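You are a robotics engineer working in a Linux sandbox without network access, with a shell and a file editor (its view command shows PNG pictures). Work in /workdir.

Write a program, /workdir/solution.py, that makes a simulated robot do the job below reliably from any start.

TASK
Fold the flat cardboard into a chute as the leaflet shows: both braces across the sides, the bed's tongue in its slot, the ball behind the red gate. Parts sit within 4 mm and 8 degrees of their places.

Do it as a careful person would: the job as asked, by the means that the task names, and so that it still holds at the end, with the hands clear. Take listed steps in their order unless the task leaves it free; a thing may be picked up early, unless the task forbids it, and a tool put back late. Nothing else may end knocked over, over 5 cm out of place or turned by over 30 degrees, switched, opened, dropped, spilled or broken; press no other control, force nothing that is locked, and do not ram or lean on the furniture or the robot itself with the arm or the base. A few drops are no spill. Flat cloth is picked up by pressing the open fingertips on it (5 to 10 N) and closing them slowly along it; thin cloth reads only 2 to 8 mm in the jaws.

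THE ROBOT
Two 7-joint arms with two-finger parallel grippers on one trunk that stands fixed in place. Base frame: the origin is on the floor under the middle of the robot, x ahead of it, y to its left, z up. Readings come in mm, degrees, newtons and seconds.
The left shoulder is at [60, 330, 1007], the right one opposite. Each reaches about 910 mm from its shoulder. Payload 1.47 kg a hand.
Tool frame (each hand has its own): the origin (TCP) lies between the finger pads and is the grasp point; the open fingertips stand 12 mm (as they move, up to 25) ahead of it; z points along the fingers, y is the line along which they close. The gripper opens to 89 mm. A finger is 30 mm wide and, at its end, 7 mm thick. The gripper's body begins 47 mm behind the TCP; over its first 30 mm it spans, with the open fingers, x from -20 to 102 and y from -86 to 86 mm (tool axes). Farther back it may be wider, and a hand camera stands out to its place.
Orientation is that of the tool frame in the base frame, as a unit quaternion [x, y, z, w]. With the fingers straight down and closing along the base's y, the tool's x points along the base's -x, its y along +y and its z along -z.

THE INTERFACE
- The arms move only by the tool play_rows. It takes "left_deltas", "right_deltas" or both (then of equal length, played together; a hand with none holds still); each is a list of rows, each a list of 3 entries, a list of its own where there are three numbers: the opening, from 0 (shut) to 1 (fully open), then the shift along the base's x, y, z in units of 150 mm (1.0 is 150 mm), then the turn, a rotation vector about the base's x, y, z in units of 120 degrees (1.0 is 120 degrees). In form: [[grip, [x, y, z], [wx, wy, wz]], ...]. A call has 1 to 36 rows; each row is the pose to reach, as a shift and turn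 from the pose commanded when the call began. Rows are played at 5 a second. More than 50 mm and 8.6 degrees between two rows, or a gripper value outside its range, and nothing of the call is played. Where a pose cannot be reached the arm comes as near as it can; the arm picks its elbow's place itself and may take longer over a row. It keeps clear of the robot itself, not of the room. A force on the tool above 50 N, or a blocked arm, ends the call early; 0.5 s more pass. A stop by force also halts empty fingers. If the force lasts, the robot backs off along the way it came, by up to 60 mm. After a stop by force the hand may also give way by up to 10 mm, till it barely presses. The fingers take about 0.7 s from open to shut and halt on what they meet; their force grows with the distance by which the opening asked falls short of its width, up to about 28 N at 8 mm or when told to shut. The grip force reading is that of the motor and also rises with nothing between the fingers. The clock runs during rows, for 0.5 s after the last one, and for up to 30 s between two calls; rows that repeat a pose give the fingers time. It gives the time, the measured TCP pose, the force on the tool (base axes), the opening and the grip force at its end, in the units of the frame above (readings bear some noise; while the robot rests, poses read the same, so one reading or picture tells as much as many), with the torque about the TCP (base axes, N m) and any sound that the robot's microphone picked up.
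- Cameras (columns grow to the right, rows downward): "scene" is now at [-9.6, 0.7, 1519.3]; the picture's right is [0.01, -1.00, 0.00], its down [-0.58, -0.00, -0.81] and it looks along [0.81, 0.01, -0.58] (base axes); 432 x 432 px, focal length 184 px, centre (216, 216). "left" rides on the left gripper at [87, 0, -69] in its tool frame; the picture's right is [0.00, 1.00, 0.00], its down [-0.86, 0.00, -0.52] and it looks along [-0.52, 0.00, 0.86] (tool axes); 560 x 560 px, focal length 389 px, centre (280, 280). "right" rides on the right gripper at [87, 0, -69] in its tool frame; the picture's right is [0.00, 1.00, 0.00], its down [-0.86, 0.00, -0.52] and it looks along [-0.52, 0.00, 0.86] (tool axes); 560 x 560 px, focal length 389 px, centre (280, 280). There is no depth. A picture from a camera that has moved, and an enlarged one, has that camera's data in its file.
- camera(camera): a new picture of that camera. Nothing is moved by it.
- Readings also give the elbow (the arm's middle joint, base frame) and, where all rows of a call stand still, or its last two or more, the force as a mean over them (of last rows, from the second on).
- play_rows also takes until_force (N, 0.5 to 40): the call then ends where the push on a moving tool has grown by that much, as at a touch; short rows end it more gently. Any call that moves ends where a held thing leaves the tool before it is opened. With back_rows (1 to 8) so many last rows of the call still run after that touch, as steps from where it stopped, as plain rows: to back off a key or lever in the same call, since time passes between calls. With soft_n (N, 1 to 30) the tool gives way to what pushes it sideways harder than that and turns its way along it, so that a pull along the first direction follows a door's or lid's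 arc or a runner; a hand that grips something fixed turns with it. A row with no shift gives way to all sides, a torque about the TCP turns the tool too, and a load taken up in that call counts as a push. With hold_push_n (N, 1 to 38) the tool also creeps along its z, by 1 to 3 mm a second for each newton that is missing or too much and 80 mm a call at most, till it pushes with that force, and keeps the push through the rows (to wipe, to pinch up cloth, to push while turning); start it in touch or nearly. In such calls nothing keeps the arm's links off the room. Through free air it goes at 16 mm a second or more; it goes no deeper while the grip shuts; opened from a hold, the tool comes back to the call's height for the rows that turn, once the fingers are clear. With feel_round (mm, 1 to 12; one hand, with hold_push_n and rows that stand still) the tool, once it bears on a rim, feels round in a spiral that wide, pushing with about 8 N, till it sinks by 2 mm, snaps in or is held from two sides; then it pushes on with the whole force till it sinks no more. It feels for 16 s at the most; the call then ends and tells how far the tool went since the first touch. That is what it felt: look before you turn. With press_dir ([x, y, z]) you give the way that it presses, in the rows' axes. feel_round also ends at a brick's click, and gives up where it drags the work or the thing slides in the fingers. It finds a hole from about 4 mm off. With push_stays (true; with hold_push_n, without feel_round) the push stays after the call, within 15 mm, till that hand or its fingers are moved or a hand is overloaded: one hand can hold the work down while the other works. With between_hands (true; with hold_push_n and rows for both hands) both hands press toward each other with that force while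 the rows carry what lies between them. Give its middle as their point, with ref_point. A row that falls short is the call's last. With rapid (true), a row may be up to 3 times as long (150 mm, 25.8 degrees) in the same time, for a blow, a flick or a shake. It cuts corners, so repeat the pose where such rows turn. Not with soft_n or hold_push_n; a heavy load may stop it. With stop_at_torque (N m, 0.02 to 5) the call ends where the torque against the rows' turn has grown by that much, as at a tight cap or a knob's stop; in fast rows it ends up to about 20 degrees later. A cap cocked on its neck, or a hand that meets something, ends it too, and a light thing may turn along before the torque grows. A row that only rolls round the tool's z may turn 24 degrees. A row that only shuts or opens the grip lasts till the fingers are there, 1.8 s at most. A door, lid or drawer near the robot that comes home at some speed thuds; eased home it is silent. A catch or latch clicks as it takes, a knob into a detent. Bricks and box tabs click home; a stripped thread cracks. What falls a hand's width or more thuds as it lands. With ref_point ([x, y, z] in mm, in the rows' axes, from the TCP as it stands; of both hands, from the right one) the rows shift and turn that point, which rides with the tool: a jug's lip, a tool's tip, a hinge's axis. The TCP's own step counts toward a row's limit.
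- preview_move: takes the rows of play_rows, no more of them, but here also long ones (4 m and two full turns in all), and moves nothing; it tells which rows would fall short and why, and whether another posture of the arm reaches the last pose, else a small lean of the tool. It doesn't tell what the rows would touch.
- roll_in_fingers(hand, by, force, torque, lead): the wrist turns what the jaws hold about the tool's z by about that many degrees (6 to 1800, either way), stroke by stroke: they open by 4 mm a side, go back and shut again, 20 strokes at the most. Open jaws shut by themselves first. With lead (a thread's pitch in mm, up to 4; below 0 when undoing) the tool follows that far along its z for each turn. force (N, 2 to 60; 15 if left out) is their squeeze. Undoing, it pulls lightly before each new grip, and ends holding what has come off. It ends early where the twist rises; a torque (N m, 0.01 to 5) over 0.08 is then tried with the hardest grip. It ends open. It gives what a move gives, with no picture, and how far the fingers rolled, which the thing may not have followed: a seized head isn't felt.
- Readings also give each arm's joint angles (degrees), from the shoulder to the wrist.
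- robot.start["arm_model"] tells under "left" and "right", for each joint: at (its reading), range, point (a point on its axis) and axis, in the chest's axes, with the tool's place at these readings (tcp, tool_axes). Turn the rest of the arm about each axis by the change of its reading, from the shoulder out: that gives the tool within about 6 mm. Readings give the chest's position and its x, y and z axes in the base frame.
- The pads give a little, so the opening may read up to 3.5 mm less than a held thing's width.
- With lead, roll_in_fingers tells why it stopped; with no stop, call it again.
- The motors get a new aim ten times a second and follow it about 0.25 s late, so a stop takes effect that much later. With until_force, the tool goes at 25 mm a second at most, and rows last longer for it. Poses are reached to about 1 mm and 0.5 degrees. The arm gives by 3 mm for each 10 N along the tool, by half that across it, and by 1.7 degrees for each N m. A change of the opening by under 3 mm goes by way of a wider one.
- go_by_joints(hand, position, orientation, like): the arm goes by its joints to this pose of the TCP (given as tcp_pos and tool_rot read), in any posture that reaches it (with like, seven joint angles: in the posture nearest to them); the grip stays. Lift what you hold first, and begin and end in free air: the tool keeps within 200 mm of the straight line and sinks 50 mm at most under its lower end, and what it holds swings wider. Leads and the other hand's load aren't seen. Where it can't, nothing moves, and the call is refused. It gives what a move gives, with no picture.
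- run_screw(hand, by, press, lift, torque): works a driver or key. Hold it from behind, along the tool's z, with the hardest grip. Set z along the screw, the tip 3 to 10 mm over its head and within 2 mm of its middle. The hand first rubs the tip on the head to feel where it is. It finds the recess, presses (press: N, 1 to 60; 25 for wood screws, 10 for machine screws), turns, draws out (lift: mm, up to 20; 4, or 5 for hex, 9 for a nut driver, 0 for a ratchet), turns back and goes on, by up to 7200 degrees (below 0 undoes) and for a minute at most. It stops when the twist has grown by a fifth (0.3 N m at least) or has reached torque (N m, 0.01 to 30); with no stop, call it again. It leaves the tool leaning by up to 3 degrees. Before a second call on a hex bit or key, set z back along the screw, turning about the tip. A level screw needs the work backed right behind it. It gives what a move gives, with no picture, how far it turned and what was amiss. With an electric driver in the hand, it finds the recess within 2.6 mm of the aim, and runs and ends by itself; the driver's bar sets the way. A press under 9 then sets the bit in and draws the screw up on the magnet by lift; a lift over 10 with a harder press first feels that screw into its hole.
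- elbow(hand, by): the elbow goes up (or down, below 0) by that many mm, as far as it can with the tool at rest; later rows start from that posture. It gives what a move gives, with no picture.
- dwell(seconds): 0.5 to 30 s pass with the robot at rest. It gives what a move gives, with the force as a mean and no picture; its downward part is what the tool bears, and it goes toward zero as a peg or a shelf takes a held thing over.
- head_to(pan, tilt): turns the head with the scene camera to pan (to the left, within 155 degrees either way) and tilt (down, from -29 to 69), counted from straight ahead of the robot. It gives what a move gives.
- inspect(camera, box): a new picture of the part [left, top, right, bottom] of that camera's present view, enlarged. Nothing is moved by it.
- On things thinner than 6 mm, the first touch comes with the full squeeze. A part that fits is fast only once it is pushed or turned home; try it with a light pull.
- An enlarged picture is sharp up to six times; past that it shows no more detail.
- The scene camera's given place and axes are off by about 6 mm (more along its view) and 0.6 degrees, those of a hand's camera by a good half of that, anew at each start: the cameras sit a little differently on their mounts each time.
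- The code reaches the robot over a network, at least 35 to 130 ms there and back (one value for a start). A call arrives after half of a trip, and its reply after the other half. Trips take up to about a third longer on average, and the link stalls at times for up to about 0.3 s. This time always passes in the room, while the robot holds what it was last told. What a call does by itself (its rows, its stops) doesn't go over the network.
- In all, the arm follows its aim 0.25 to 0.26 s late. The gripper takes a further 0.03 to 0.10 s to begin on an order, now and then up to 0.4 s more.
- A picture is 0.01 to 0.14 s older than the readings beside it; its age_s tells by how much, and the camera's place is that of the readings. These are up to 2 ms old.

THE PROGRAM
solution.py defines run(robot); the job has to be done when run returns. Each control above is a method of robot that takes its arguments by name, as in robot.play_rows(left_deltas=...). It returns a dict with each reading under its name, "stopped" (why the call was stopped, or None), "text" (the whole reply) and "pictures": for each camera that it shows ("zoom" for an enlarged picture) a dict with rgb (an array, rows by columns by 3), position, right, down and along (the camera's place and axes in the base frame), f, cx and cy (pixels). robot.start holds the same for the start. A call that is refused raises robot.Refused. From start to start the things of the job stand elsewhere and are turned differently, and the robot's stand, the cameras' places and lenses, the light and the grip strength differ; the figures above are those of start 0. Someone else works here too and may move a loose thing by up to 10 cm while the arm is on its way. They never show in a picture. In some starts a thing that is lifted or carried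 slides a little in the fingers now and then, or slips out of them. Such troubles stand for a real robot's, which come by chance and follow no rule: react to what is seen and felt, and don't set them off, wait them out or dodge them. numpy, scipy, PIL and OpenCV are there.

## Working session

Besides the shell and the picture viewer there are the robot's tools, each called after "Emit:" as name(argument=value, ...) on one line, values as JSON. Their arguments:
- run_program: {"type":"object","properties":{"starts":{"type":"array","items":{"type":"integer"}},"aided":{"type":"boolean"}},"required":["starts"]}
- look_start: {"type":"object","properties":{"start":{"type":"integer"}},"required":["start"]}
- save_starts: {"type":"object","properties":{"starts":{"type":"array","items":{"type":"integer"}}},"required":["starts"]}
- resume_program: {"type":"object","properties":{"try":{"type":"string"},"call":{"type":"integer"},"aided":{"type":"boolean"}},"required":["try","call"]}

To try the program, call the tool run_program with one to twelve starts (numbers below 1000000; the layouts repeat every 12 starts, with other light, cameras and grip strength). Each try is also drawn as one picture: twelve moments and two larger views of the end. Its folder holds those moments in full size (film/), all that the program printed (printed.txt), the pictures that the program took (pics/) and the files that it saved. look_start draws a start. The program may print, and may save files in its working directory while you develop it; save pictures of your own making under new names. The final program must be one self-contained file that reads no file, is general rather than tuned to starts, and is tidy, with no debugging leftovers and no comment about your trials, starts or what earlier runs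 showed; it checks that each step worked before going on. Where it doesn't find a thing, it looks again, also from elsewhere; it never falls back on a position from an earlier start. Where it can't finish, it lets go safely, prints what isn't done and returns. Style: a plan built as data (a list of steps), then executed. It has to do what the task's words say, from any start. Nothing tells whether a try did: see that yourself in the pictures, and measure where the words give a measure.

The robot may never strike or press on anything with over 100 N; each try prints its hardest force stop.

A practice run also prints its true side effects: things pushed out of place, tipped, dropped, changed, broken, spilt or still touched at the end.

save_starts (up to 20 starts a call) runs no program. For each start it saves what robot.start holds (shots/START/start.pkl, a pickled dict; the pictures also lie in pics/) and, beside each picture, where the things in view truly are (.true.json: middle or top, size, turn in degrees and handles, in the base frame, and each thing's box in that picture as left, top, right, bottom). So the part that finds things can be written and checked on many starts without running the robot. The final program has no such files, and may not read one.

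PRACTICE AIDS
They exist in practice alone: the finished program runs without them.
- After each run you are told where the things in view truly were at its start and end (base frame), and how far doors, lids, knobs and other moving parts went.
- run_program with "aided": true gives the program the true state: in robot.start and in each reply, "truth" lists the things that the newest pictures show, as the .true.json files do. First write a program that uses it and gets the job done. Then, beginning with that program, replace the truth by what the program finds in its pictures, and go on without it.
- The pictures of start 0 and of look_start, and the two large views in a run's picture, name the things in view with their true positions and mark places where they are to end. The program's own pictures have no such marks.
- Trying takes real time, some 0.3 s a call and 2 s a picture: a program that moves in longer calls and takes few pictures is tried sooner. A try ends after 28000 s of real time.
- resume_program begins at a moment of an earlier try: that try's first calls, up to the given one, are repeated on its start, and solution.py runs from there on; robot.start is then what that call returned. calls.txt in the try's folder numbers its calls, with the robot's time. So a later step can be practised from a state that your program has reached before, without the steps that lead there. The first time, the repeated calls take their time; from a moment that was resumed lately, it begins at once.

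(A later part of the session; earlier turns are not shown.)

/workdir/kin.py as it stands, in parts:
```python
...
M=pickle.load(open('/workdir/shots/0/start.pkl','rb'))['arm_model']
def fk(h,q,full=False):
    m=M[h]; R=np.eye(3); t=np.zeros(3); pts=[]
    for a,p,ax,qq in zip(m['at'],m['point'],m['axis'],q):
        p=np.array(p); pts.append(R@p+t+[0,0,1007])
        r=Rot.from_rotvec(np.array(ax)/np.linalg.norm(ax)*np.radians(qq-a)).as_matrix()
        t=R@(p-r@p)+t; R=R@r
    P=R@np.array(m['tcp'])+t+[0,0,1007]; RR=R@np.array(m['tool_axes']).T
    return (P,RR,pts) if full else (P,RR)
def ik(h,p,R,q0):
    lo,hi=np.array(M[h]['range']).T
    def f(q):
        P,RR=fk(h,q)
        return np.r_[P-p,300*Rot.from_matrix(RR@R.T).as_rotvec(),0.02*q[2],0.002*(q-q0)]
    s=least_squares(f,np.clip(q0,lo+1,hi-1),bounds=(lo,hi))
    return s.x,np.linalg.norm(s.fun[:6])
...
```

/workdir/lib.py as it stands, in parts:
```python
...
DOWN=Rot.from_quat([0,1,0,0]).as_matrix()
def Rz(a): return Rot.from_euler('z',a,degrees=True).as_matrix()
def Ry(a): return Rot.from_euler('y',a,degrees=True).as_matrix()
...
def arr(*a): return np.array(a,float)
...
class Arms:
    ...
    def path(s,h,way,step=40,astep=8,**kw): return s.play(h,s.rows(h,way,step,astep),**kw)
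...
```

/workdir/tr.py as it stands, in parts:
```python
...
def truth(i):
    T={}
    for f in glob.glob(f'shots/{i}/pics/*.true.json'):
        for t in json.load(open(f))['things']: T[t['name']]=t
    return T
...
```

```bash
cd /workdir; ls; cat lib.py; cat exp1.py; cat solution.py
```

```text
__pycache__
exp1.py
geo.py
kin.py
lib.py
m.png
m2.png
m_left.png
m_right.png
m_scene.png
mont.py
pics
runs
shots
solution.py
start0
tr.py
import numpy as np, math
from scipy.spatial.transform import Rotation as Rot
np.set_printoptions(precision=1,suppress=True,linewidth=160)
DOWN=Rot.from_quat([0,1,0,0]).as_matrix()
def Rz(a): return Rot.from_euler('z',a,degrees=True).as_matrix()
def Ry(a): return Rot.from_euler('y',a,degrees=True).as_matrix()
def Rx(a): return Rot.from_euler('x',a,degrees=True).as_matrix()
def arr(*a): return np.array(a,float)
def split(h,R):
    z=R[:,2]; ax=np.cross([0,0,-1],z); n=np.linalg.norm(ax)
    sw=ax/n*np.degrees(np.arctan2(n,-z[2])) if n>1e-9 else np.zeros(3)
    M=Rot.from_rotvec(-sw,degrees=True).as_matrix()@R@DOWN.T
    y=np.degrees(np.arctan2(M[1,0],M[0,0]))
    return sw,((y+25)%360-25 if h=='left' else (y-25)%360-335)
def join(sw,y): return Rot.from_rotvec(sw,degrees=True).as_matrix()@Rz(y)@DOWN
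class Arms:
    def __init__(s,robot):
        s.r=robot; s.last=robot.start; s.T={}
        s.g={h:min(1,robot.start[h+'_width']/88.7) for h in('left','right')}
        s.note(robot.start)
    def note(s,r):
        if 'left_tcp_pos' in r: s.last=r
        for t in r.get('truth',[]) if isinstance(r.get('truth',[]),list) else r['truth']['things']: s.T[t['name']]=t
        return r
    def p(s,h): return np.array(s.last[h+'_tcp_pos'],float)
    def R(s,h): return Rot.from_quat(s.last[h+'_tool_rot']).as_matrix()
    def F(s,h): return np.array(s.last[h+'_wrist_force'],float)
    def rows(s,h,way,step=40,astep=8):
        p,R,g=s.p(h),s.R(h),s.g[h]; out=[]
        for w in way:
            p1=p if w[0] is None else np.array(w[0],float); R1=R if len(w)<2 or w[1] is None else w[1]; g1=g if len(w)<3 or w[2] is None else w[2]
            (a,ya),(b,yb)=split(h,R),split(h,R1)
            n=max(1,math.ceil(max(np.linalg.norm(p1-p)/step,(np.linalg.norm(b-a)**2+(abs(yb-ya)*1.2)**2)**.5/astep)))
            for i in range(1,n+1):
                f=i/n; out.append((p+(p1-p)*f,join(a+(b-a)*f,ya+(yb-ya)*f),g+(g1-g)*f))
            p,R,g=p1,R1,g1
        return out
    def play(s,h,out,**kw):
        p0,R0=s.p(h),s.R(h)
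        while out:
            c,out=out[:36],out[36:]
            k=next((i for i,w in enumerate(c) if Rot.from_matrix(w[1]@R0.T).magnitude()>2.8),36)
            c,out=c[:k],c[k:]+out
            rows=[[float(np.clip(g,0,1)),list((p-p0)/150),list(Rot.from_matrix(R@R0.T).as_rotvec(degrees=True)/120)] for p,R,g in c]
            p0,R0,s.g[h]=c[-1]
            r=s.note(s.r.play_rows(**{h+'_deltas':rows},**kw))
            for l in r['text'].split('\n'):
                if 'reach' in l or 'sound' in l or 'heard' in l: print('  !',l)
            if r['stopped']:
                print('  STOP',r['stopped']); break
        return s.last
    def path(s,h,way,step=40,astep=8,**kw): return s.play(h,s.rows(h,way,step,astep),**kw)
    def move(s,h,p=None,R=None,g=None,hold=0,**kw): return s.path(h,[(p,R,g)]*(1+hold),**kw)
    def grip(s,h,g): return s.play(h,[(s.p(h),s.R(h),g)])
    def cam(s,c): return s.note(s.r.camera(camera=c))['pictures'][c]
    def zoom(s,c,P,half):
        k=s.r.start['pictures'][c] if c=='scene' else s.handcam(c)
        d=np.array(P)-k['position']; z=d@np.array(k['along'])
        x=k['cx']+k['f']*(d@np.array(k['right']))/z; y=k['cy']+k['f']*(d@np.array(k['down']))/z; w=half*k['f']/z
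        return s.note(s.r.inspect(camera=c,box=[int(np.clip(a,0,432 if c=='scene' else 560)) for a in (x-w,y-w,x+w,y+w)]))
    def handcam(s,h):
        R=s.R(h); return dict(position=s.p(h)+R@arr(87,0,-69),right=R@arr(0,1,0),down=R@arr(-.8565,0,-.516),along=R@arr(-.516,0,.8565),f=389,cx=280,cy=280)
    def st(s,tag=''):
        print(tag,'| L',s.p('left'),s.F('left'),s.last['left_width'],'| R',s.p('right'),s.F('right'),s.last['right_width'])
    def tru(s):
        T=s.T; c=T['fold-up chute']
        print('   truth',c['centre'],c['yaw'],c['tilt'],[(k[14:],T[k]['now']) for k in sorted(T) if 'now' in T[k]])
    def frame(s):
        T=s.T; c=T['fold-up chute']
        o=np.array(c['centre'],float); o[2]=740
        return o,Rz(c['yaw'])
from lib import *
def tiplen(w): return np.interp(w,[0,20,45,60,75,88.7],[24.4,24.8,23.0,20.5,17,12.5])
def drag(A,d,dyaw=0):
    o,C=A.frame(); W=lambda u,v,z:o+C@arr(u,v,z)
    R=C@DOWN; t=tiplen(66)
    A.path('left',[(W(-172,0,250),R,66/88.7),(W(-172,0,t+8),R)])
    A.move('left',W(-172,0,t-6),until_force=3); A.st('table'); print('tip',A.p('left')[2]-740)
    A.move('left',A.p('left')+[0,0,tiplen(52)-t+0.3],g=48/88.7,hold=3); A.st('pinch')
    A.move('left',A.p('left')+d,Rz(dyaw)@R,step=6); A.st('dragged')
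    A.grip('left',66/88.7)
    A.move('left',A.p('left')+[0,0,150],g=1); A.cam('left'); A.cam('scene'); A.tru()
def hold(A,u,v,w=0,F=25):
    o,C=A.frame(); W=lambda u,v,z:o+C@arr(u,v,z)
    Rh=C@Ry(40)@DOWN; off=Rh@arr(-13,0,24.4)
    A.path('right',[(W(u,v,110)-off,Rh,w/88.7),(W(u,v,12)-off,Rh)])
    A.move('right',W(u,v,-6)-off,Rh,until_force=5); print('touch',C.T@(A.p('right')+off-o))
    A.move('right',hold=4,hold_push_n=F,press_dir=[0,0,-1],push_stays=True); A.st('hold')
def side(A,s,top=120):
    o,C=A.frame(); W=lambda u,v,z:o+C@arr(u,v,z)
    u=-22; h=149-(u+130)*0.343; v=s*h
    n=C@arr(-0.326,-s*0.946,0)
    Rl=C@Rz(-s*19)@Rx(-s*4)@DOWN
    off=Rl@arr(0,s*44.4,12.5)
    def look(t):
        A.cam('left'); print(t,C.T@(A.p('left')+off-o),C.T@A.F('left'),end=' '); A.tru()
    A.path('left',[(W(u,v,160)-7*n-off,Rl,1),(W(u,v,8)-7*n-off,Rl,1)])
    A.move('left',W(u,v,-6)-7*n-off,until_force=3); look('table')
    o,C=A.frame()
    d=(W(u,v,0)-A.p('left')-off)@n
    A.move('left',A.p('left')+n*(d+1),step=2,hold_push_n=2,press_dir=[0,0,-1])
    A.move('left',hold=3,hold_push_n=5,press_dir=list(n),push_stays=True)
    L=h-28-3
    arc=lambda th:C@arr(0,-s*L*(1-np.cos(np.radians(th))),L*np.sin(np.radians(th)))
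    for a,b,k in [(0,3,8),(3,12,10),(12,30,12),(30,50,10),(50,70,8),(70,90,8),(90,105,6),(105,top,6)]:
        p0=A.p('left'); R=A.R('left'); m=np.radians((a+b)/2)
        A.play('left',[(p0+arc(t)-arc(a),R,1) for t in np.linspace(a,b,k+1)[1:]],hold_push_n=5 if a<20 else 3,press_dir=list(n*np.cos(m)-arr(0,0,np.sin(m))),push_stays=True)
        if b>10: look(b)
    A.move('left',A.p('left')+C@arr(0,0,80),step=10); look('up')
def rot(ax,a): return Rot.from_rotvec(np.array(ax)/np.linalg.norm(ax)*a,degrees=True).as_matrix()
def pinch(A,s,phi=30,F=16,ue=60,steps=1):
    o,C=A.frame(); W=lambda u,v,z:o+C@arr(u,v,z)
    h=149-(ue+130)*0.343; n=C@arr(-0.326,-s*0.946,0); E=W(ue,s*h,0)
    w1=(h-19)/0.946; w0=w1+8
    R=C@Rz(-s*19)@Rx(-s*2.2)@DOWN
    def look(t):
        A.cam('left'); print(t,C.T@(A.p('left')-o),C.T@A.F('left'),A.R('left').T@A.last['left_ft_torque']*10,A.last['left_width'],A.last['left_gripper_force'],end=' '); A.tru()
    M=E+n*w1/2+arr(0,0,1.5)
    A.path('left',[(M+[0,0,150],R,w0/88.7),(M-R[:,2]*(tiplen(w0)+8),R)])
    A.move('left',M-R[:,2]*(tiplen(w0)-6),until_force=3); look('touch')
    z0=A.p('left')[2]
    A.move('left',A.p('left')+[0,0,tiplen(w1)-tiplen(w0)-0.5],g=(w1+1)/88.7,hold=2); look('near')
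    A.move('left',hold=4,hold_push_n=F,press_dir=[0,0,-1],push_stays=True); look('press')
    A.move('left',g=(w1-4)/88.7,hold=2); look('pinch')
    R0=A.R('left'); p0=A.p('left'); w=A.last['left_width']
    loc=lambda w:arr(0,-s*(w/2+6.3),tiplen(w))
    P=p0+R0@loc(w); ax=np.cross(n,[0,0,-1])
    L=h-28; a=14
    for k in range(steps):
        out=[]
        for f in np.linspace(k/steps,(k+1)/steps,15//steps+1)[1:]:
            ph=np.radians(phi*f); th=ph+np.arcsin(a*np.sin(ph)/L); d=(L*np.cos(th-ph)+a*np.cos(ph))-(L+a)
            wk=w+d-2*f; Rk=rot(ax,phi*f)@R0
            out.append((P-Rk@loc(wk),Rk,(w1-4+d-2*f)/88.7))
        A.play('left',out); look('rot')
    A.note(A.r.dwell(seconds=10)); look('set')
    A.move('left',A.p('left')-A.R('left')[:,2]*3,g=(w0+3)/88.7,hold=1); look('open')
    A.move('left',A.p('left')+[0,0,100]); look('up')
import sys; sys.path.insert(0,'/workdir')
from exp1 import *
def run(robot):
    A=Arms(robot)
    pinch(A,-1)
    pinch(A,1)
```

```bash
cd /workdir; cat kin.py geo.py tr.py mont.py; ls runs; ls shots/0 shots/0/pics; cat shots/0/pics/*scene*.true.json | head -150
```

```text
import numpy as np, pickle
from scipy.spatial.transform import Rotation as Rot
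from scipy.optimize import least_squares
M=pickle.load(open('/workdir/shots/0/start.pkl','rb'))['arm_model']
def fk(h,q,full=False):
    m=M[h]; R=np.eye(3); t=np.zeros(3); pts=[]
    for a,p,ax,qq in zip(m['at'],m['point'],m['axis'],q):
        p=np.array(p); pts.append(R@p+t+[0,0,1007])
        r=Rot.from_rotvec(np.array(ax)/np.linalg.norm(ax)*np.radians(qq-a)).as_matrix()
        t=R@(p-r@p)+t; R=R@r
    P=R@np.array(m['tcp'])+t+[0,0,1007]; RR=R@np.array(m['tool_axes']).T
    return (P,RR,pts) if full else (P,RR)
def ik(h,p,R,q0):
    lo,hi=np.array(M[h]['range']).T
    def f(q):
        P,RR=fk(h,q)
        return np.r_[P-p,300*Rot.from_matrix(RR@R.T).as_rotvec(),0.02*q[2],0.002*(q-q0)]
    s=least_squares(f,np.clip(q0,lo+1,hi-1),bounds=(lo,hi))
    return s.x,np.linalg.norm(s.fun[:6])
if __name__=='__main__':
    from lib import *
    np.set_printoptions(precision=0,suppress=True)
    for h,p,R in [('left',[700,260,830],Rz(180)@DOWN),('left',[780,160,765],Rz(180)@DOWN),('left',[820,160,765],Ry(-15)@Rz(180)@DOWN),('right',[690,110,765],Rx(45)@Rz(-90)@DOWN),('right',[751,-122,820],Rz(-180)@DOWN)]:
        q,e=ik(h,np.array(p),R,np.array([20,20,0,90,0,70,0.])); print(h,p,q,round(e,1),fk(h,q,True)[2][3])
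import json, numpy as np, cv2
from PIL import Image
def load(f):
    c=json.load(open(f[:-4]+'.json')); c['rgb']=np.array(Image.open(f).convert('RGB')); return c
def proj(c,P):
    d=np.asarray(P,float)-c['position']; z=d@np.array(c['along'])
    return np.stack([c['cx']+c['f']*(d@np.array(c['right']))/z, c['cy']+c['f']*(d@np.array(c['down']))/z],-1)
def ortho(c,o,a,b,ra,rb,s=3,grid=10):
    A,B=np.meshgrid(np.arange(ra[0],ra[1],1/s),np.arange(rb[1],rb[0],-1/s))
    P=np.array(o)+A[...,None]*a+B[...,None]*b
    uv=proj(c,P).astype(np.float32)-0.5
    im=cv2.remap(c['rgb'],uv[...,0],uv[...,1],cv2.INTER_CUBIC)
    if grid:
        g=im.copy()
        for x in range(int(np.ceil(ra[0]/grid)*grid),int(ra[1]),grid):
            X=int(round((x-ra[0])*s)); cv2.line(g,(X,0),(X,g.shape[0]),(0,0,255) if x%50==0 else (80,80,80),1)
            if x%20==0: cv2.putText(im,str(x),(X,12),0,0.4,(255,255,0));cv2.putText(g,str(x),(X,12),0,0.4,(255,255,0))
        for y in range(int(np.ceil(rb[0]/grid)*grid),int(rb[1]),grid):
            Y=int(round((rb[1]-y)*s)); cv2.line(g,(0,Y),(g.shape[1],Y),(0,0,255) if y%50==0 else (80,80,80),1)
            if y%20==0: cv2.putText(im,str(y),(0,Y),0,0.4,(255,255,0));cv2.putText(g,str(y),(0,Y),0,0.4,(255,255,0))
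        im=(0.6*im+0.4*g).astype(np.uint8)
    return im
import json,glob,pickle
def truth(i):
    T={}
    for f in glob.glob(f'shots/{i}/pics/*.true.json'):
        for t in json.load(open(f))['things']: T[t['name']]=t
    return T
if __name__=='__main__':
  for i in range(12):
    T=truth(i); s=pickle.load(open(f'shots/{i}/start.pkl','rb'))
    print('---',i,s['left_tcp_pos'],s['right_tcp_pos'],s['chest position'])
    for k in sorted(T):
        t=T[k]; print('  ',k,t['centre'],t.get('size',''),t.get('yaw',''),t.get('handles',''),t.get('pivot',''),t.get('foot_top_z',''))
import sys
from PIL import Image, ImageDraw
def mont(fs,out,cols=3,sz=560):
    n=len(fs); W=Image.new('RGB',(sz*cols,sz*((n+cols-1)//cols)))
    for i,f in enumerate(fs):
        im=Image.open(f).convert('RGB').resize((sz,sz),Image.LANCZOS)
        ImageDraw.Draw(im).text((3,3),'/'.join(f.split('/')[-3:]),fill=(255,255,0))
        W.paste(im,(sz*(i%cols),sz*(i//cols)))
    W.save(out)
if __name__=='__main__': mont(sys.argv[4:],sys.argv[1],int(sys.argv[2]),int(sys.argv[3]))
002_start8
003_start8
004_start4
005_start4
006_start4
007_start4
008_start4
009_start4
010_start4
011_start4
012_start4
013_start4
014_start4
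015_start4
016_start0
017_start0
018_start0
019_start2
shots/0:
pics
start.pkl

shots/0/pics:
000_left.json
000_left.png
000_left.true.json
000_right.json
000_right.png
000_right.true.json
000_scene.json
000_scene.png
000_scene.true.json
{"time_s": 0.0, "things": [{"name": "fold-up chute", "centre": [684.0, 202.0, 741.0], "size": [260.0, 56.0, 3.0], "yaw": -98.0, "tilt": 0, "foot_top_z": [740.0, 743.0], "box": [164, 255, 203, 266]}, {"name": "tall brace", "centre": [709.0, -68.0, 785.0], "size": [112.0, 3.0, 67.0], "yaw": -2.0, "tilt": 0, "foot_top_z": [752.0, 819.0]}, {"name": "low brace", "centre": [717.0, 2.0, 767.0], "size": [92.0, 3.0, 30.0], "yaw": -2.0, "tilt": 0, "foot_top_z": [752.0, 782.0]}, {"name": "red gate", "centre": [587.0, 7.0, 784.0], "size": [92.0, 3.0, 65.0], "yaw": -2.0, "tilt": 0, "foot_top_z": [752.0, 817.0]}, {"name": "orange ball", "centre": [589.0, -63.0, 771.0], "size": [43.0, 43.0, 43.0], "yaw": -92.0, "tilt": 0, "foot_top_z": [750.0, 793.0], "box": [224, 265, 233, 274]}, {"name": "fold-up chute near side", "centre": [618.0, 235.0, 741.0], "handles": [[562.0, 349.0, 741.0]], "moves": "turns", "axis": [0.13, 0.99, 0.0], "pivot": [657.0, 206.0, 741.0], "now": 0.0, "shut_open": [90.0, 0.0], "box": [144, 262, 201, 280]}, {"name": "small parts board", "centre": [651.0, -31.0, 751.0], "size": [150.0, 250.0, 22.0], "yaw": -92.0, "tilt": 0, "foot_top_z": [740.0, 762.0], "box": [206, 246, 237, 285]}, {"name": "yellow towel", "centre": [625.0, -311.0, 768.0], "corners": [[682.0, -416.0, 748.0], [610.0, -165.0, 749.0], [554.0, -210.0, 748.0], [608.0, -400.0, 777.0]], "top_z": 824.0, "box": [248, 249, 296, 279]}, {"name": "fold-up chute back wall", "centre": [707.0, 373.0, 741.0], "moves": "turns", "axis": [0.99, -0.13, 0.0], "pivot": [702.0, 331.0, 741.0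], "now": -0.0, "shut_open": [90.0, 0.0]}, {"name": "fold-up chute far side", "centre": [757.0, 217.0, 741.0], "handles": [[841.0, 312.0, 741.0]], "moves": "turns", "axis": [-0.13, -0.99, 0.0], "pivot": [712.0, 198.0, 741.0], "now": 0.0, "shut_open": [90.0, 0.0], "box": [168, 240, 204, 258]}]}
```

View /workdir/start0/pics/000_scene.png

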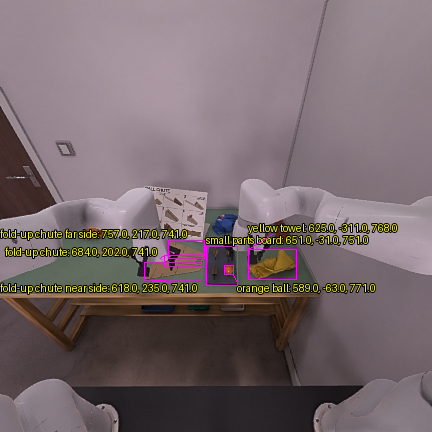

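```bash
cd /workdir; python3 mont.py m.png 3 560 shots/0/pics/000_left.png shots/0/pics/000_right.png runs/003_start8/pics/026_right.png; ls runs/003_start8/pics runs/002_start8/pics; python3 tr.py | grep -E "^---|chute \[|board|ball|leaflet"
```

```text
runs/002_start8/pics:
000_left.json
000_left.png
000_right.json
000_right.png
000_scene.json
000_scene.png
002_scene.json
002_scene.png
003_zoom.json
003_zoom.png
004_zoom.json
004_zoom.png
006_left.json
006_left.png
007_zoom.json
007_zoom.png
009_right.json
009_right.png
010_zoom.json
010_zoom.png

runs/003_start8/pics:
000_left.json
000_left.png
000_right.json
000_right.png
000_scene.json
000_scene.png
002_left.json
002_left.png
003_zoom.json
003_zoom.png
004_zoom.json
004_zoom.png
005_zoom.json
005_zoom.png
006_zoom.json
006_zoom.png
007_zoom.json
007_zoom.png
008_zoom.json
008_zoom.png
009_zoom.json
009_zoom.png
010_zoom.json
010_zoom.png
011_zoom.json
011_zoom.png
013_left.json
013_left.png
016_left.json
016_left.png
021_right.json
021_right.png
026_right.json
026_right.png
--- 0 [416.8, 201.2, 1012.3] [451.0, -104.5, 1022.3] [0.3, -0.0, 1007.0]
   fold-up chute [684.0, 202.0, 741.0] [260.0, 56.0, 3.0] -98.0   [740.0, 743.0]
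   orange ball [589.0, -63.0, 771.0] [43.0, 43.0, 43.0] -92.0   [750.0, 793.0]
   small parts board [651.0, -31.0, 751.0] [150.0, 250.0, 22.0] -92.0   [740.0, 762.0]
--- 1 [437.8, 150.1, 1054.0] [437.3, -248.1, 1004.8] [-0.0, 0.1, 1007.0]
   fold-up chute [626.0, 145.0, 741.0] [260.0, 56.0, 3.0] -93.0   [740.0, 743.0]
   orange ball [492.0, -241.0, 761.0] [43.0, 43.0, 43.0] 120.0   [728.0, 795.0]
   small parts board [638.0, -136.0, 751.0] [150.0, 250.0, 22.0] -89.0   [740.0, 762.0]
--- 2 [439.5, 144.8, 1047.8] [430.1, -171.7, 1054.0] [0.0, 0.1, 1007.2]
   fold-up chute [604.0, 121.0, 741.0] [260.0, 56.0, 3.0] -102.0   [740.0, 743.0]
   orange ball [591.0, -164.0, 771.0] [43.0, 43.0, 43.0] -96.0   [750.0, 793.0]
   small parts board [655.0, -136.0, 751.0] [150.0, 250.0, 22.0] -96.0   [740.0, 762.0]
--- 3 [415.0, 204.6, 1036.0] [435.4, -157.1, 1006.7] [0.1, 0.1, 1007.2]
   fold-up chute [591.0, 131.0, 741.0] [260.0, 56.0, 3.0] -109.0   [740.0, 743.0]
   orange ball [609.0, -139.0, 771.0] [43.0, 43.0, 43.0] -95.0   [739.0, 804.0]
   small parts board [670.0, -104.0, 751.0] [150.0, 250.0, 22.0] -91.0   [740.0, 762.0]
--- 4 [391.3, 247.3, 1078.1] [443.0, -133.9, 1050.2] [0.1, -0.0, 1007.1]
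   fold-up chute [558.0, 240.0, 741.0] [260.0, 56.0, 3.0] -93.0   [740.0, 743.0]
   orange ball [491.0, -64.0, 771.0] [43.0, 43.0, 43.0] -93.0   [750.0, 793.0]
   small parts board [553.0, -33.0, 751.0] [150.0, 250.0, 22.0] -93.0   [740.0, 762.0]
--- 5 [428.7, 174.0, 1059.3] [427.9, -176.2, 1077.7] [0.0, -0.0, 1006.9]
   fold-up chute [643.0, 167.0, 741.0] [260.0, 56.0, 3.0] -95.0   [740.0, 743.0]
   orange ball [631.0, -123.0, 771.0] [43.0, 43.0, 43.0] -90.0   [750.0, 793.0]
   small parts board [691.0, -88.0, 751.0] [150.0, 250.0, 22.0] -90.0   [740.0, 762.0]
--- 6 [426.2, 180.6, 1026.9] [412.7, -209.6, 1031.4] [0.0, 0.0, 1006.9]
   fold-up chute [671.0, 174.0, 741.0] [260.0, 56.0, 3.0] -95.0   [740.0, 743.0]
   orange ball [596.0, -118.0, 771.0] [43.0, 43.0, 43.0] -102.0   [750.0, 793.0]
   small parts board [662.0, -96.0, 751.0] [150.0, 250.0, 22.0] -102.0   [740.0, 762.0]
--- 7 [488.6, 215.7, 991.7] [431.4, -168.0, 1038.5] [-0.2, -0.1, 1007.0]
   fold-up chute [637.0, 144.0, 741.0] [260.0, 56.0, 3.0] -86.0   [740.0, 743.0]
   orange ball [592.0, -171.0, 771.0] [43.0, 43.0, 43.0] -93.0   [750.0, 793.0]
   small parts board [654.0, -140.0, 751.0] [150.0, 250.0, 22.0] -93.0   [740.0, 762.0]
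--- 8 [464.1, 264.7, 994.3] [422.1, -189.8, 1022.0] [0.3, -0.1, 1007.0]
   fold-up chute [601.0, 202.0, 741.0] [260.0, 56.0, 3.0] -109.0   [740.0, 743.0]
   orange ball [492.0, -113.0, 771.0] [43.0, 43.0, 43.0] -94.0   [750.0, 793.0]
   small parts board [554.0, -81.0, 751.0] [150.0, 250.0, 22.0] -94.0   [740.0, 762.0]
--- 9 [456.6, 75.2, 1037.5] [438.3, -304.8, 999.0] [-0.0, -0.1, 1007.0]
   fold-up chute [649.0, 67.0, 741.0] [260.0, 56.0, 3.0] -92.0   [740.0, 743.0]
   orange ball [587.0, -239.0, 771.0] [43.0, 43.0, 43.0] -81.0   [750.0, 793.0]
   small parts board [641.0, -195.0, 751.0] [150.0, 250.0, 22.0] -81.0   [740.0, 762.0]
--- 10 [449.0, 224.4, 1082.2] [481.3, -215.7, 998.0] [-0.1, 0.0, 1007.0]
   fold-up chute [623.0, 193.0, 741.0] [260.0, 56.0, 3.0] -88.0   [740.0, 743.0]
   orange ball [542.0, -72.0, 771.0] [43.0, 43.0, 43.0] -92.0   [750.0, 793.0]
   small parts board [603.0, -39.0, 751.0] [150.0, 250.0, 22.0] -92.0   [740.0, 762.0]
--- 11 [417.5, 199.5, 1056.8] [369.7, -128.9, 1080.5] [0.1, -0.2, 1007.1]
   fold-up chute [716.0, 161.0, 741.0] [260.0, 56.0, 3.0] -91.0   [740.0, 743.0]
   orange ball [608.0, -115.0, 771.0] [43.0, 43.0, 43.0] -98.0   [750.0, 793.0]
```

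View /workdir/m.png

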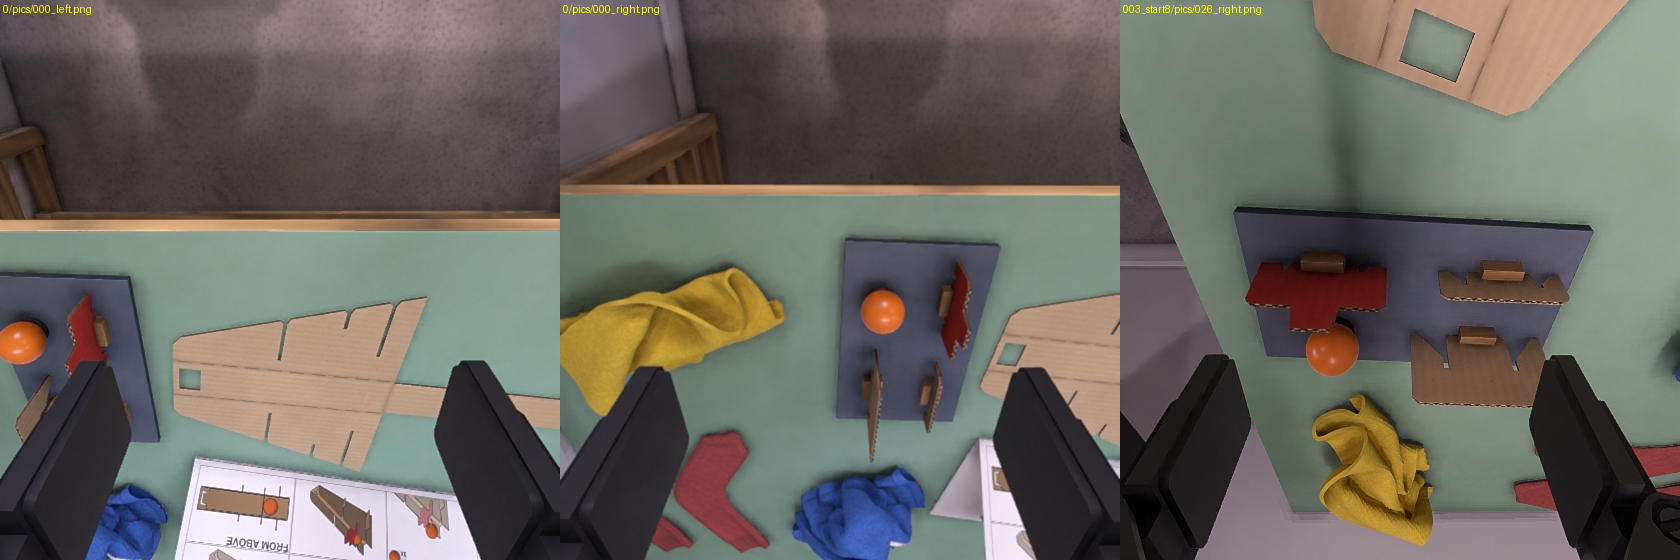

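```bash
cd /workdir; python3 mont.py m.png 3 620 runs/002_start8/pics/003_zoom.png runs/002_start8/pics/004_zoom.png runs/002_start8/pics/007_zoom.png runs/003_start8/pics/003_zoom.png runs/003_start8/pics/004_zoom.png runs/003_start8/pics/005_zoom.png runs/003_start8/pics/006_zoom.png runs/003_start8/pics/007_zoom.png runs/003_start8/pics/008_zoom.png
```

```text
(no output)
```

View /workdir/m.png

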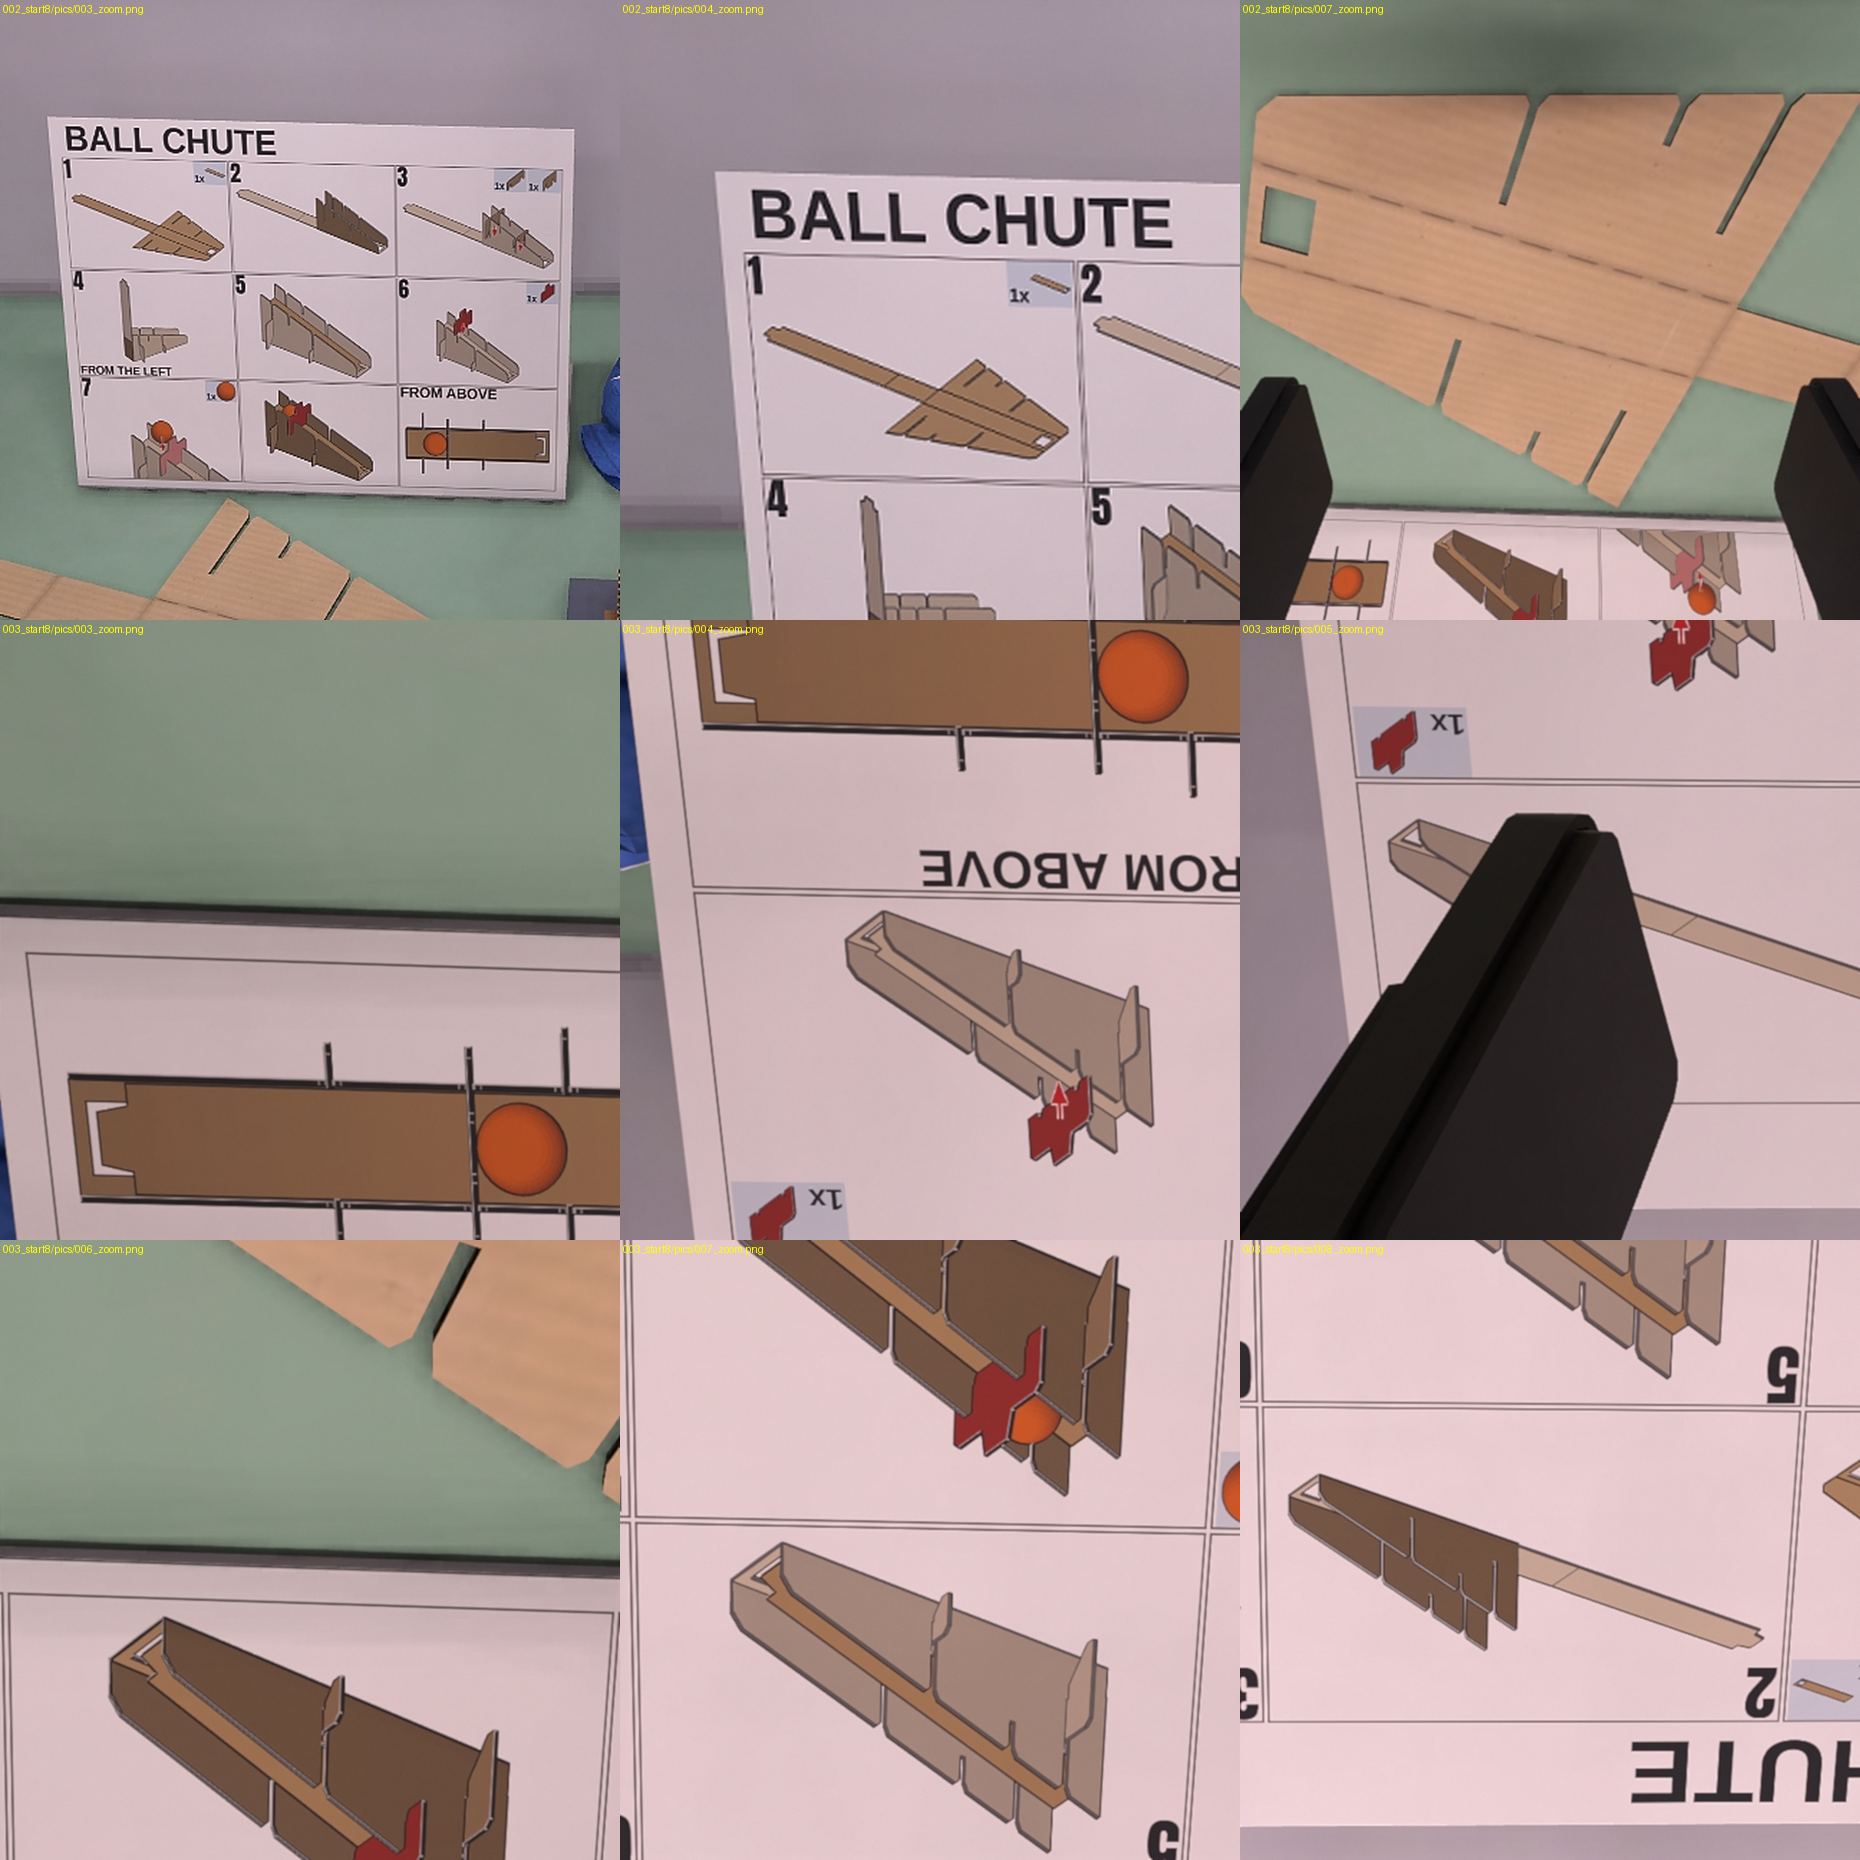

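```bash
cd /workdir; cat > k1.py <<'E'
from kin import *
from lib import *
np.set_printoptions(precision=0,suppress=True)
print(M['left']['range'])
for x in (480,520,560,600):
  for y in (260,400):
    for yaw in (268,88):
      q=np.array([0,20,0,90,0,70,(180-yaw)*1.0]); res=[]
      for a in (0,10,20,30,40,50,55):
        R=Ry(a)@Rz(yaw)@DOWN
        tip=np.array([x+28,y,745])+Ry(a)@arr(-28,0,0)
        q,e=ik('left',tip-R[:,2]*22,R,q); res.append(round(e))
      print(x,y,yaw,res,q,fk('left',q,True)[2][3])
E
python3 k1.py; python3 - <<'E'
import sys; sys.path.insert(0,'/workdir')
import os; os.chdir('/workdir')
from tr import *
for i in range(12):
    T=truth(i); print(i,{k:(v['centre'],v.get('size')) for k,v in T.items() if 'leaf' in k or 'sheet' in k or 'instr' in k}, [k for k in T if 'chute' not in k])
E
```

```text
[[-175.0, 175.0], [-116.0, 118.0], [-175.0, 175.0], [-3.0, 181.0], [-175.0, 175.0], [-95.0, 178.0], [-175.0, 175.0]]
480 260 268 [0, 0, 0, 0, 0, 0, 0] [  6.  61.   0.  62.   5. 112.  93.] [ 340.  301. 1103.]
480 260 88 [0, 0, 0, 0, 30, 70, 91] [  0.  73.  14.  56. 175. -95. 100.] [ 355.  316. 1046.]
480 400 268 [0, 0, 0, 0, 0, 0, 0] [ -6.  61.  -0.  62.  -5. 112.  83.] [ 340.  359. 1103.]
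480 400 88 [0, 0, 0, 0, 30, 70, 91] [ -5.  72.  -1.  56. 175. -95.  82.] [ 353.  359. 1048.]
520 260 268 [0, 0, 0, 0, 0, 0, 3] [  4.  82.   6.  23.   1. 130.  96.] [356. 303. 997.]
520 260 88 [0, 0, 0, 21, 60, 99, 119] [  1.  74.  13.  51. 175. -95.  99.] [ 355.  315. 1039.]
520 400 268 [0, 0, 0, 0, 0, 0, 3] [ -4.  82.  -6.  23.  -1. 130.  80.] [356. 357. 997.]
520 400 88 [0, 0, 0, 21, 60, 99, 119] [ -5.  73.  -1.  51. 175. -95.  82.] [ 354.  358. 1041.]
560 260 268 [0, 0, 0, 0, 0, 17, 35] [  4.  81.   7.  23.  -0. 127.  96.] [ 357.  305. 1001.]
560 260 88 [0, 0, 16, 52, 90, 129, 148] [  1.  75.  13.  46. 175. -95.  99.] [ 356.  314. 1033.]
560 400 268 [0, 0, 0, 0, 0, 17, 35] [ -4.  81.  -6.  23.  -0. 127.  80.] [ 357.  355. 1001.]
560 400 88 [0, 0, 16, 52, 90, 129, 148] [ -5.  75.  -1.  46. 175. -95.  82.] [ 355.  356. 1034.]
600 260 268 [0, 0, 0, 0, 12, 49, 67] [  3.  80.   6.  23.  -0. 124.  96.] [ 357.  307. 1005.]
600 260 88 [0, 12, 48, 84, 120, 158, 178] [  1.  76.  12.  41. 175. -95.  98.] [ 357.  313. 1026.]
600 400 268 [0, 0, 0, 0, 12, 49, 67] [ -3.  80.  -6.  23.  -0. 124.  80.] [ 357.  353. 1005.]
600 400 88 [0, 12, 48, 84, 120, 158, 178] [ -5.  76.  -1.  41. 175. -95.  83.] [ 356.  355. 1027.]
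0 {} ['tall brace', 'low brace', 'red gate', 'orange ball', 'small parts board', 'yellow towel']
1 {} ['tall brace', 'low brace', 'red gate', 'orange ball', 'yellow towel', 'small parts board']
2 {} ['tall brace', 'low brace', 'red gate', 'orange ball', 'small parts board', 'yellow towel']
3 {} ['tall brace', 'low brace', 'red gate', 'orange ball', 'yellow towel', 'small parts board']
4 {} ['tall brace', 'low brace', 'red gate', 'orange ball', 'small parts board', 'yellow towel']
5 {} ['tall brace', 'low brace', 'red gate', 'orange ball', 'yellow towel', 'small parts board']
6 {} ['tall brace', 'low brace', 'red gate', 'orange ball', 'yellow towel', 'small parts board']
7 {} ['tall brace', 'low brace', 'red gate', 'orange ball', 'small parts board', 'yellow towel']
8 {} ['tall brace', 'low brace', 'red gate', 'orange ball', 'yellow towel', 'small parts board']
9 {} ['tall brace', 'low brace', 'red gate', 'orange ball', 'yellow towel', 'small parts board']
10 {} ['tall brace', 'low brace', 'red gate', 'orange ball', 'yellow towel', 'small parts board']
11 {} ['tall brace', 'low brace', 'red gate', 'orange ball']
```

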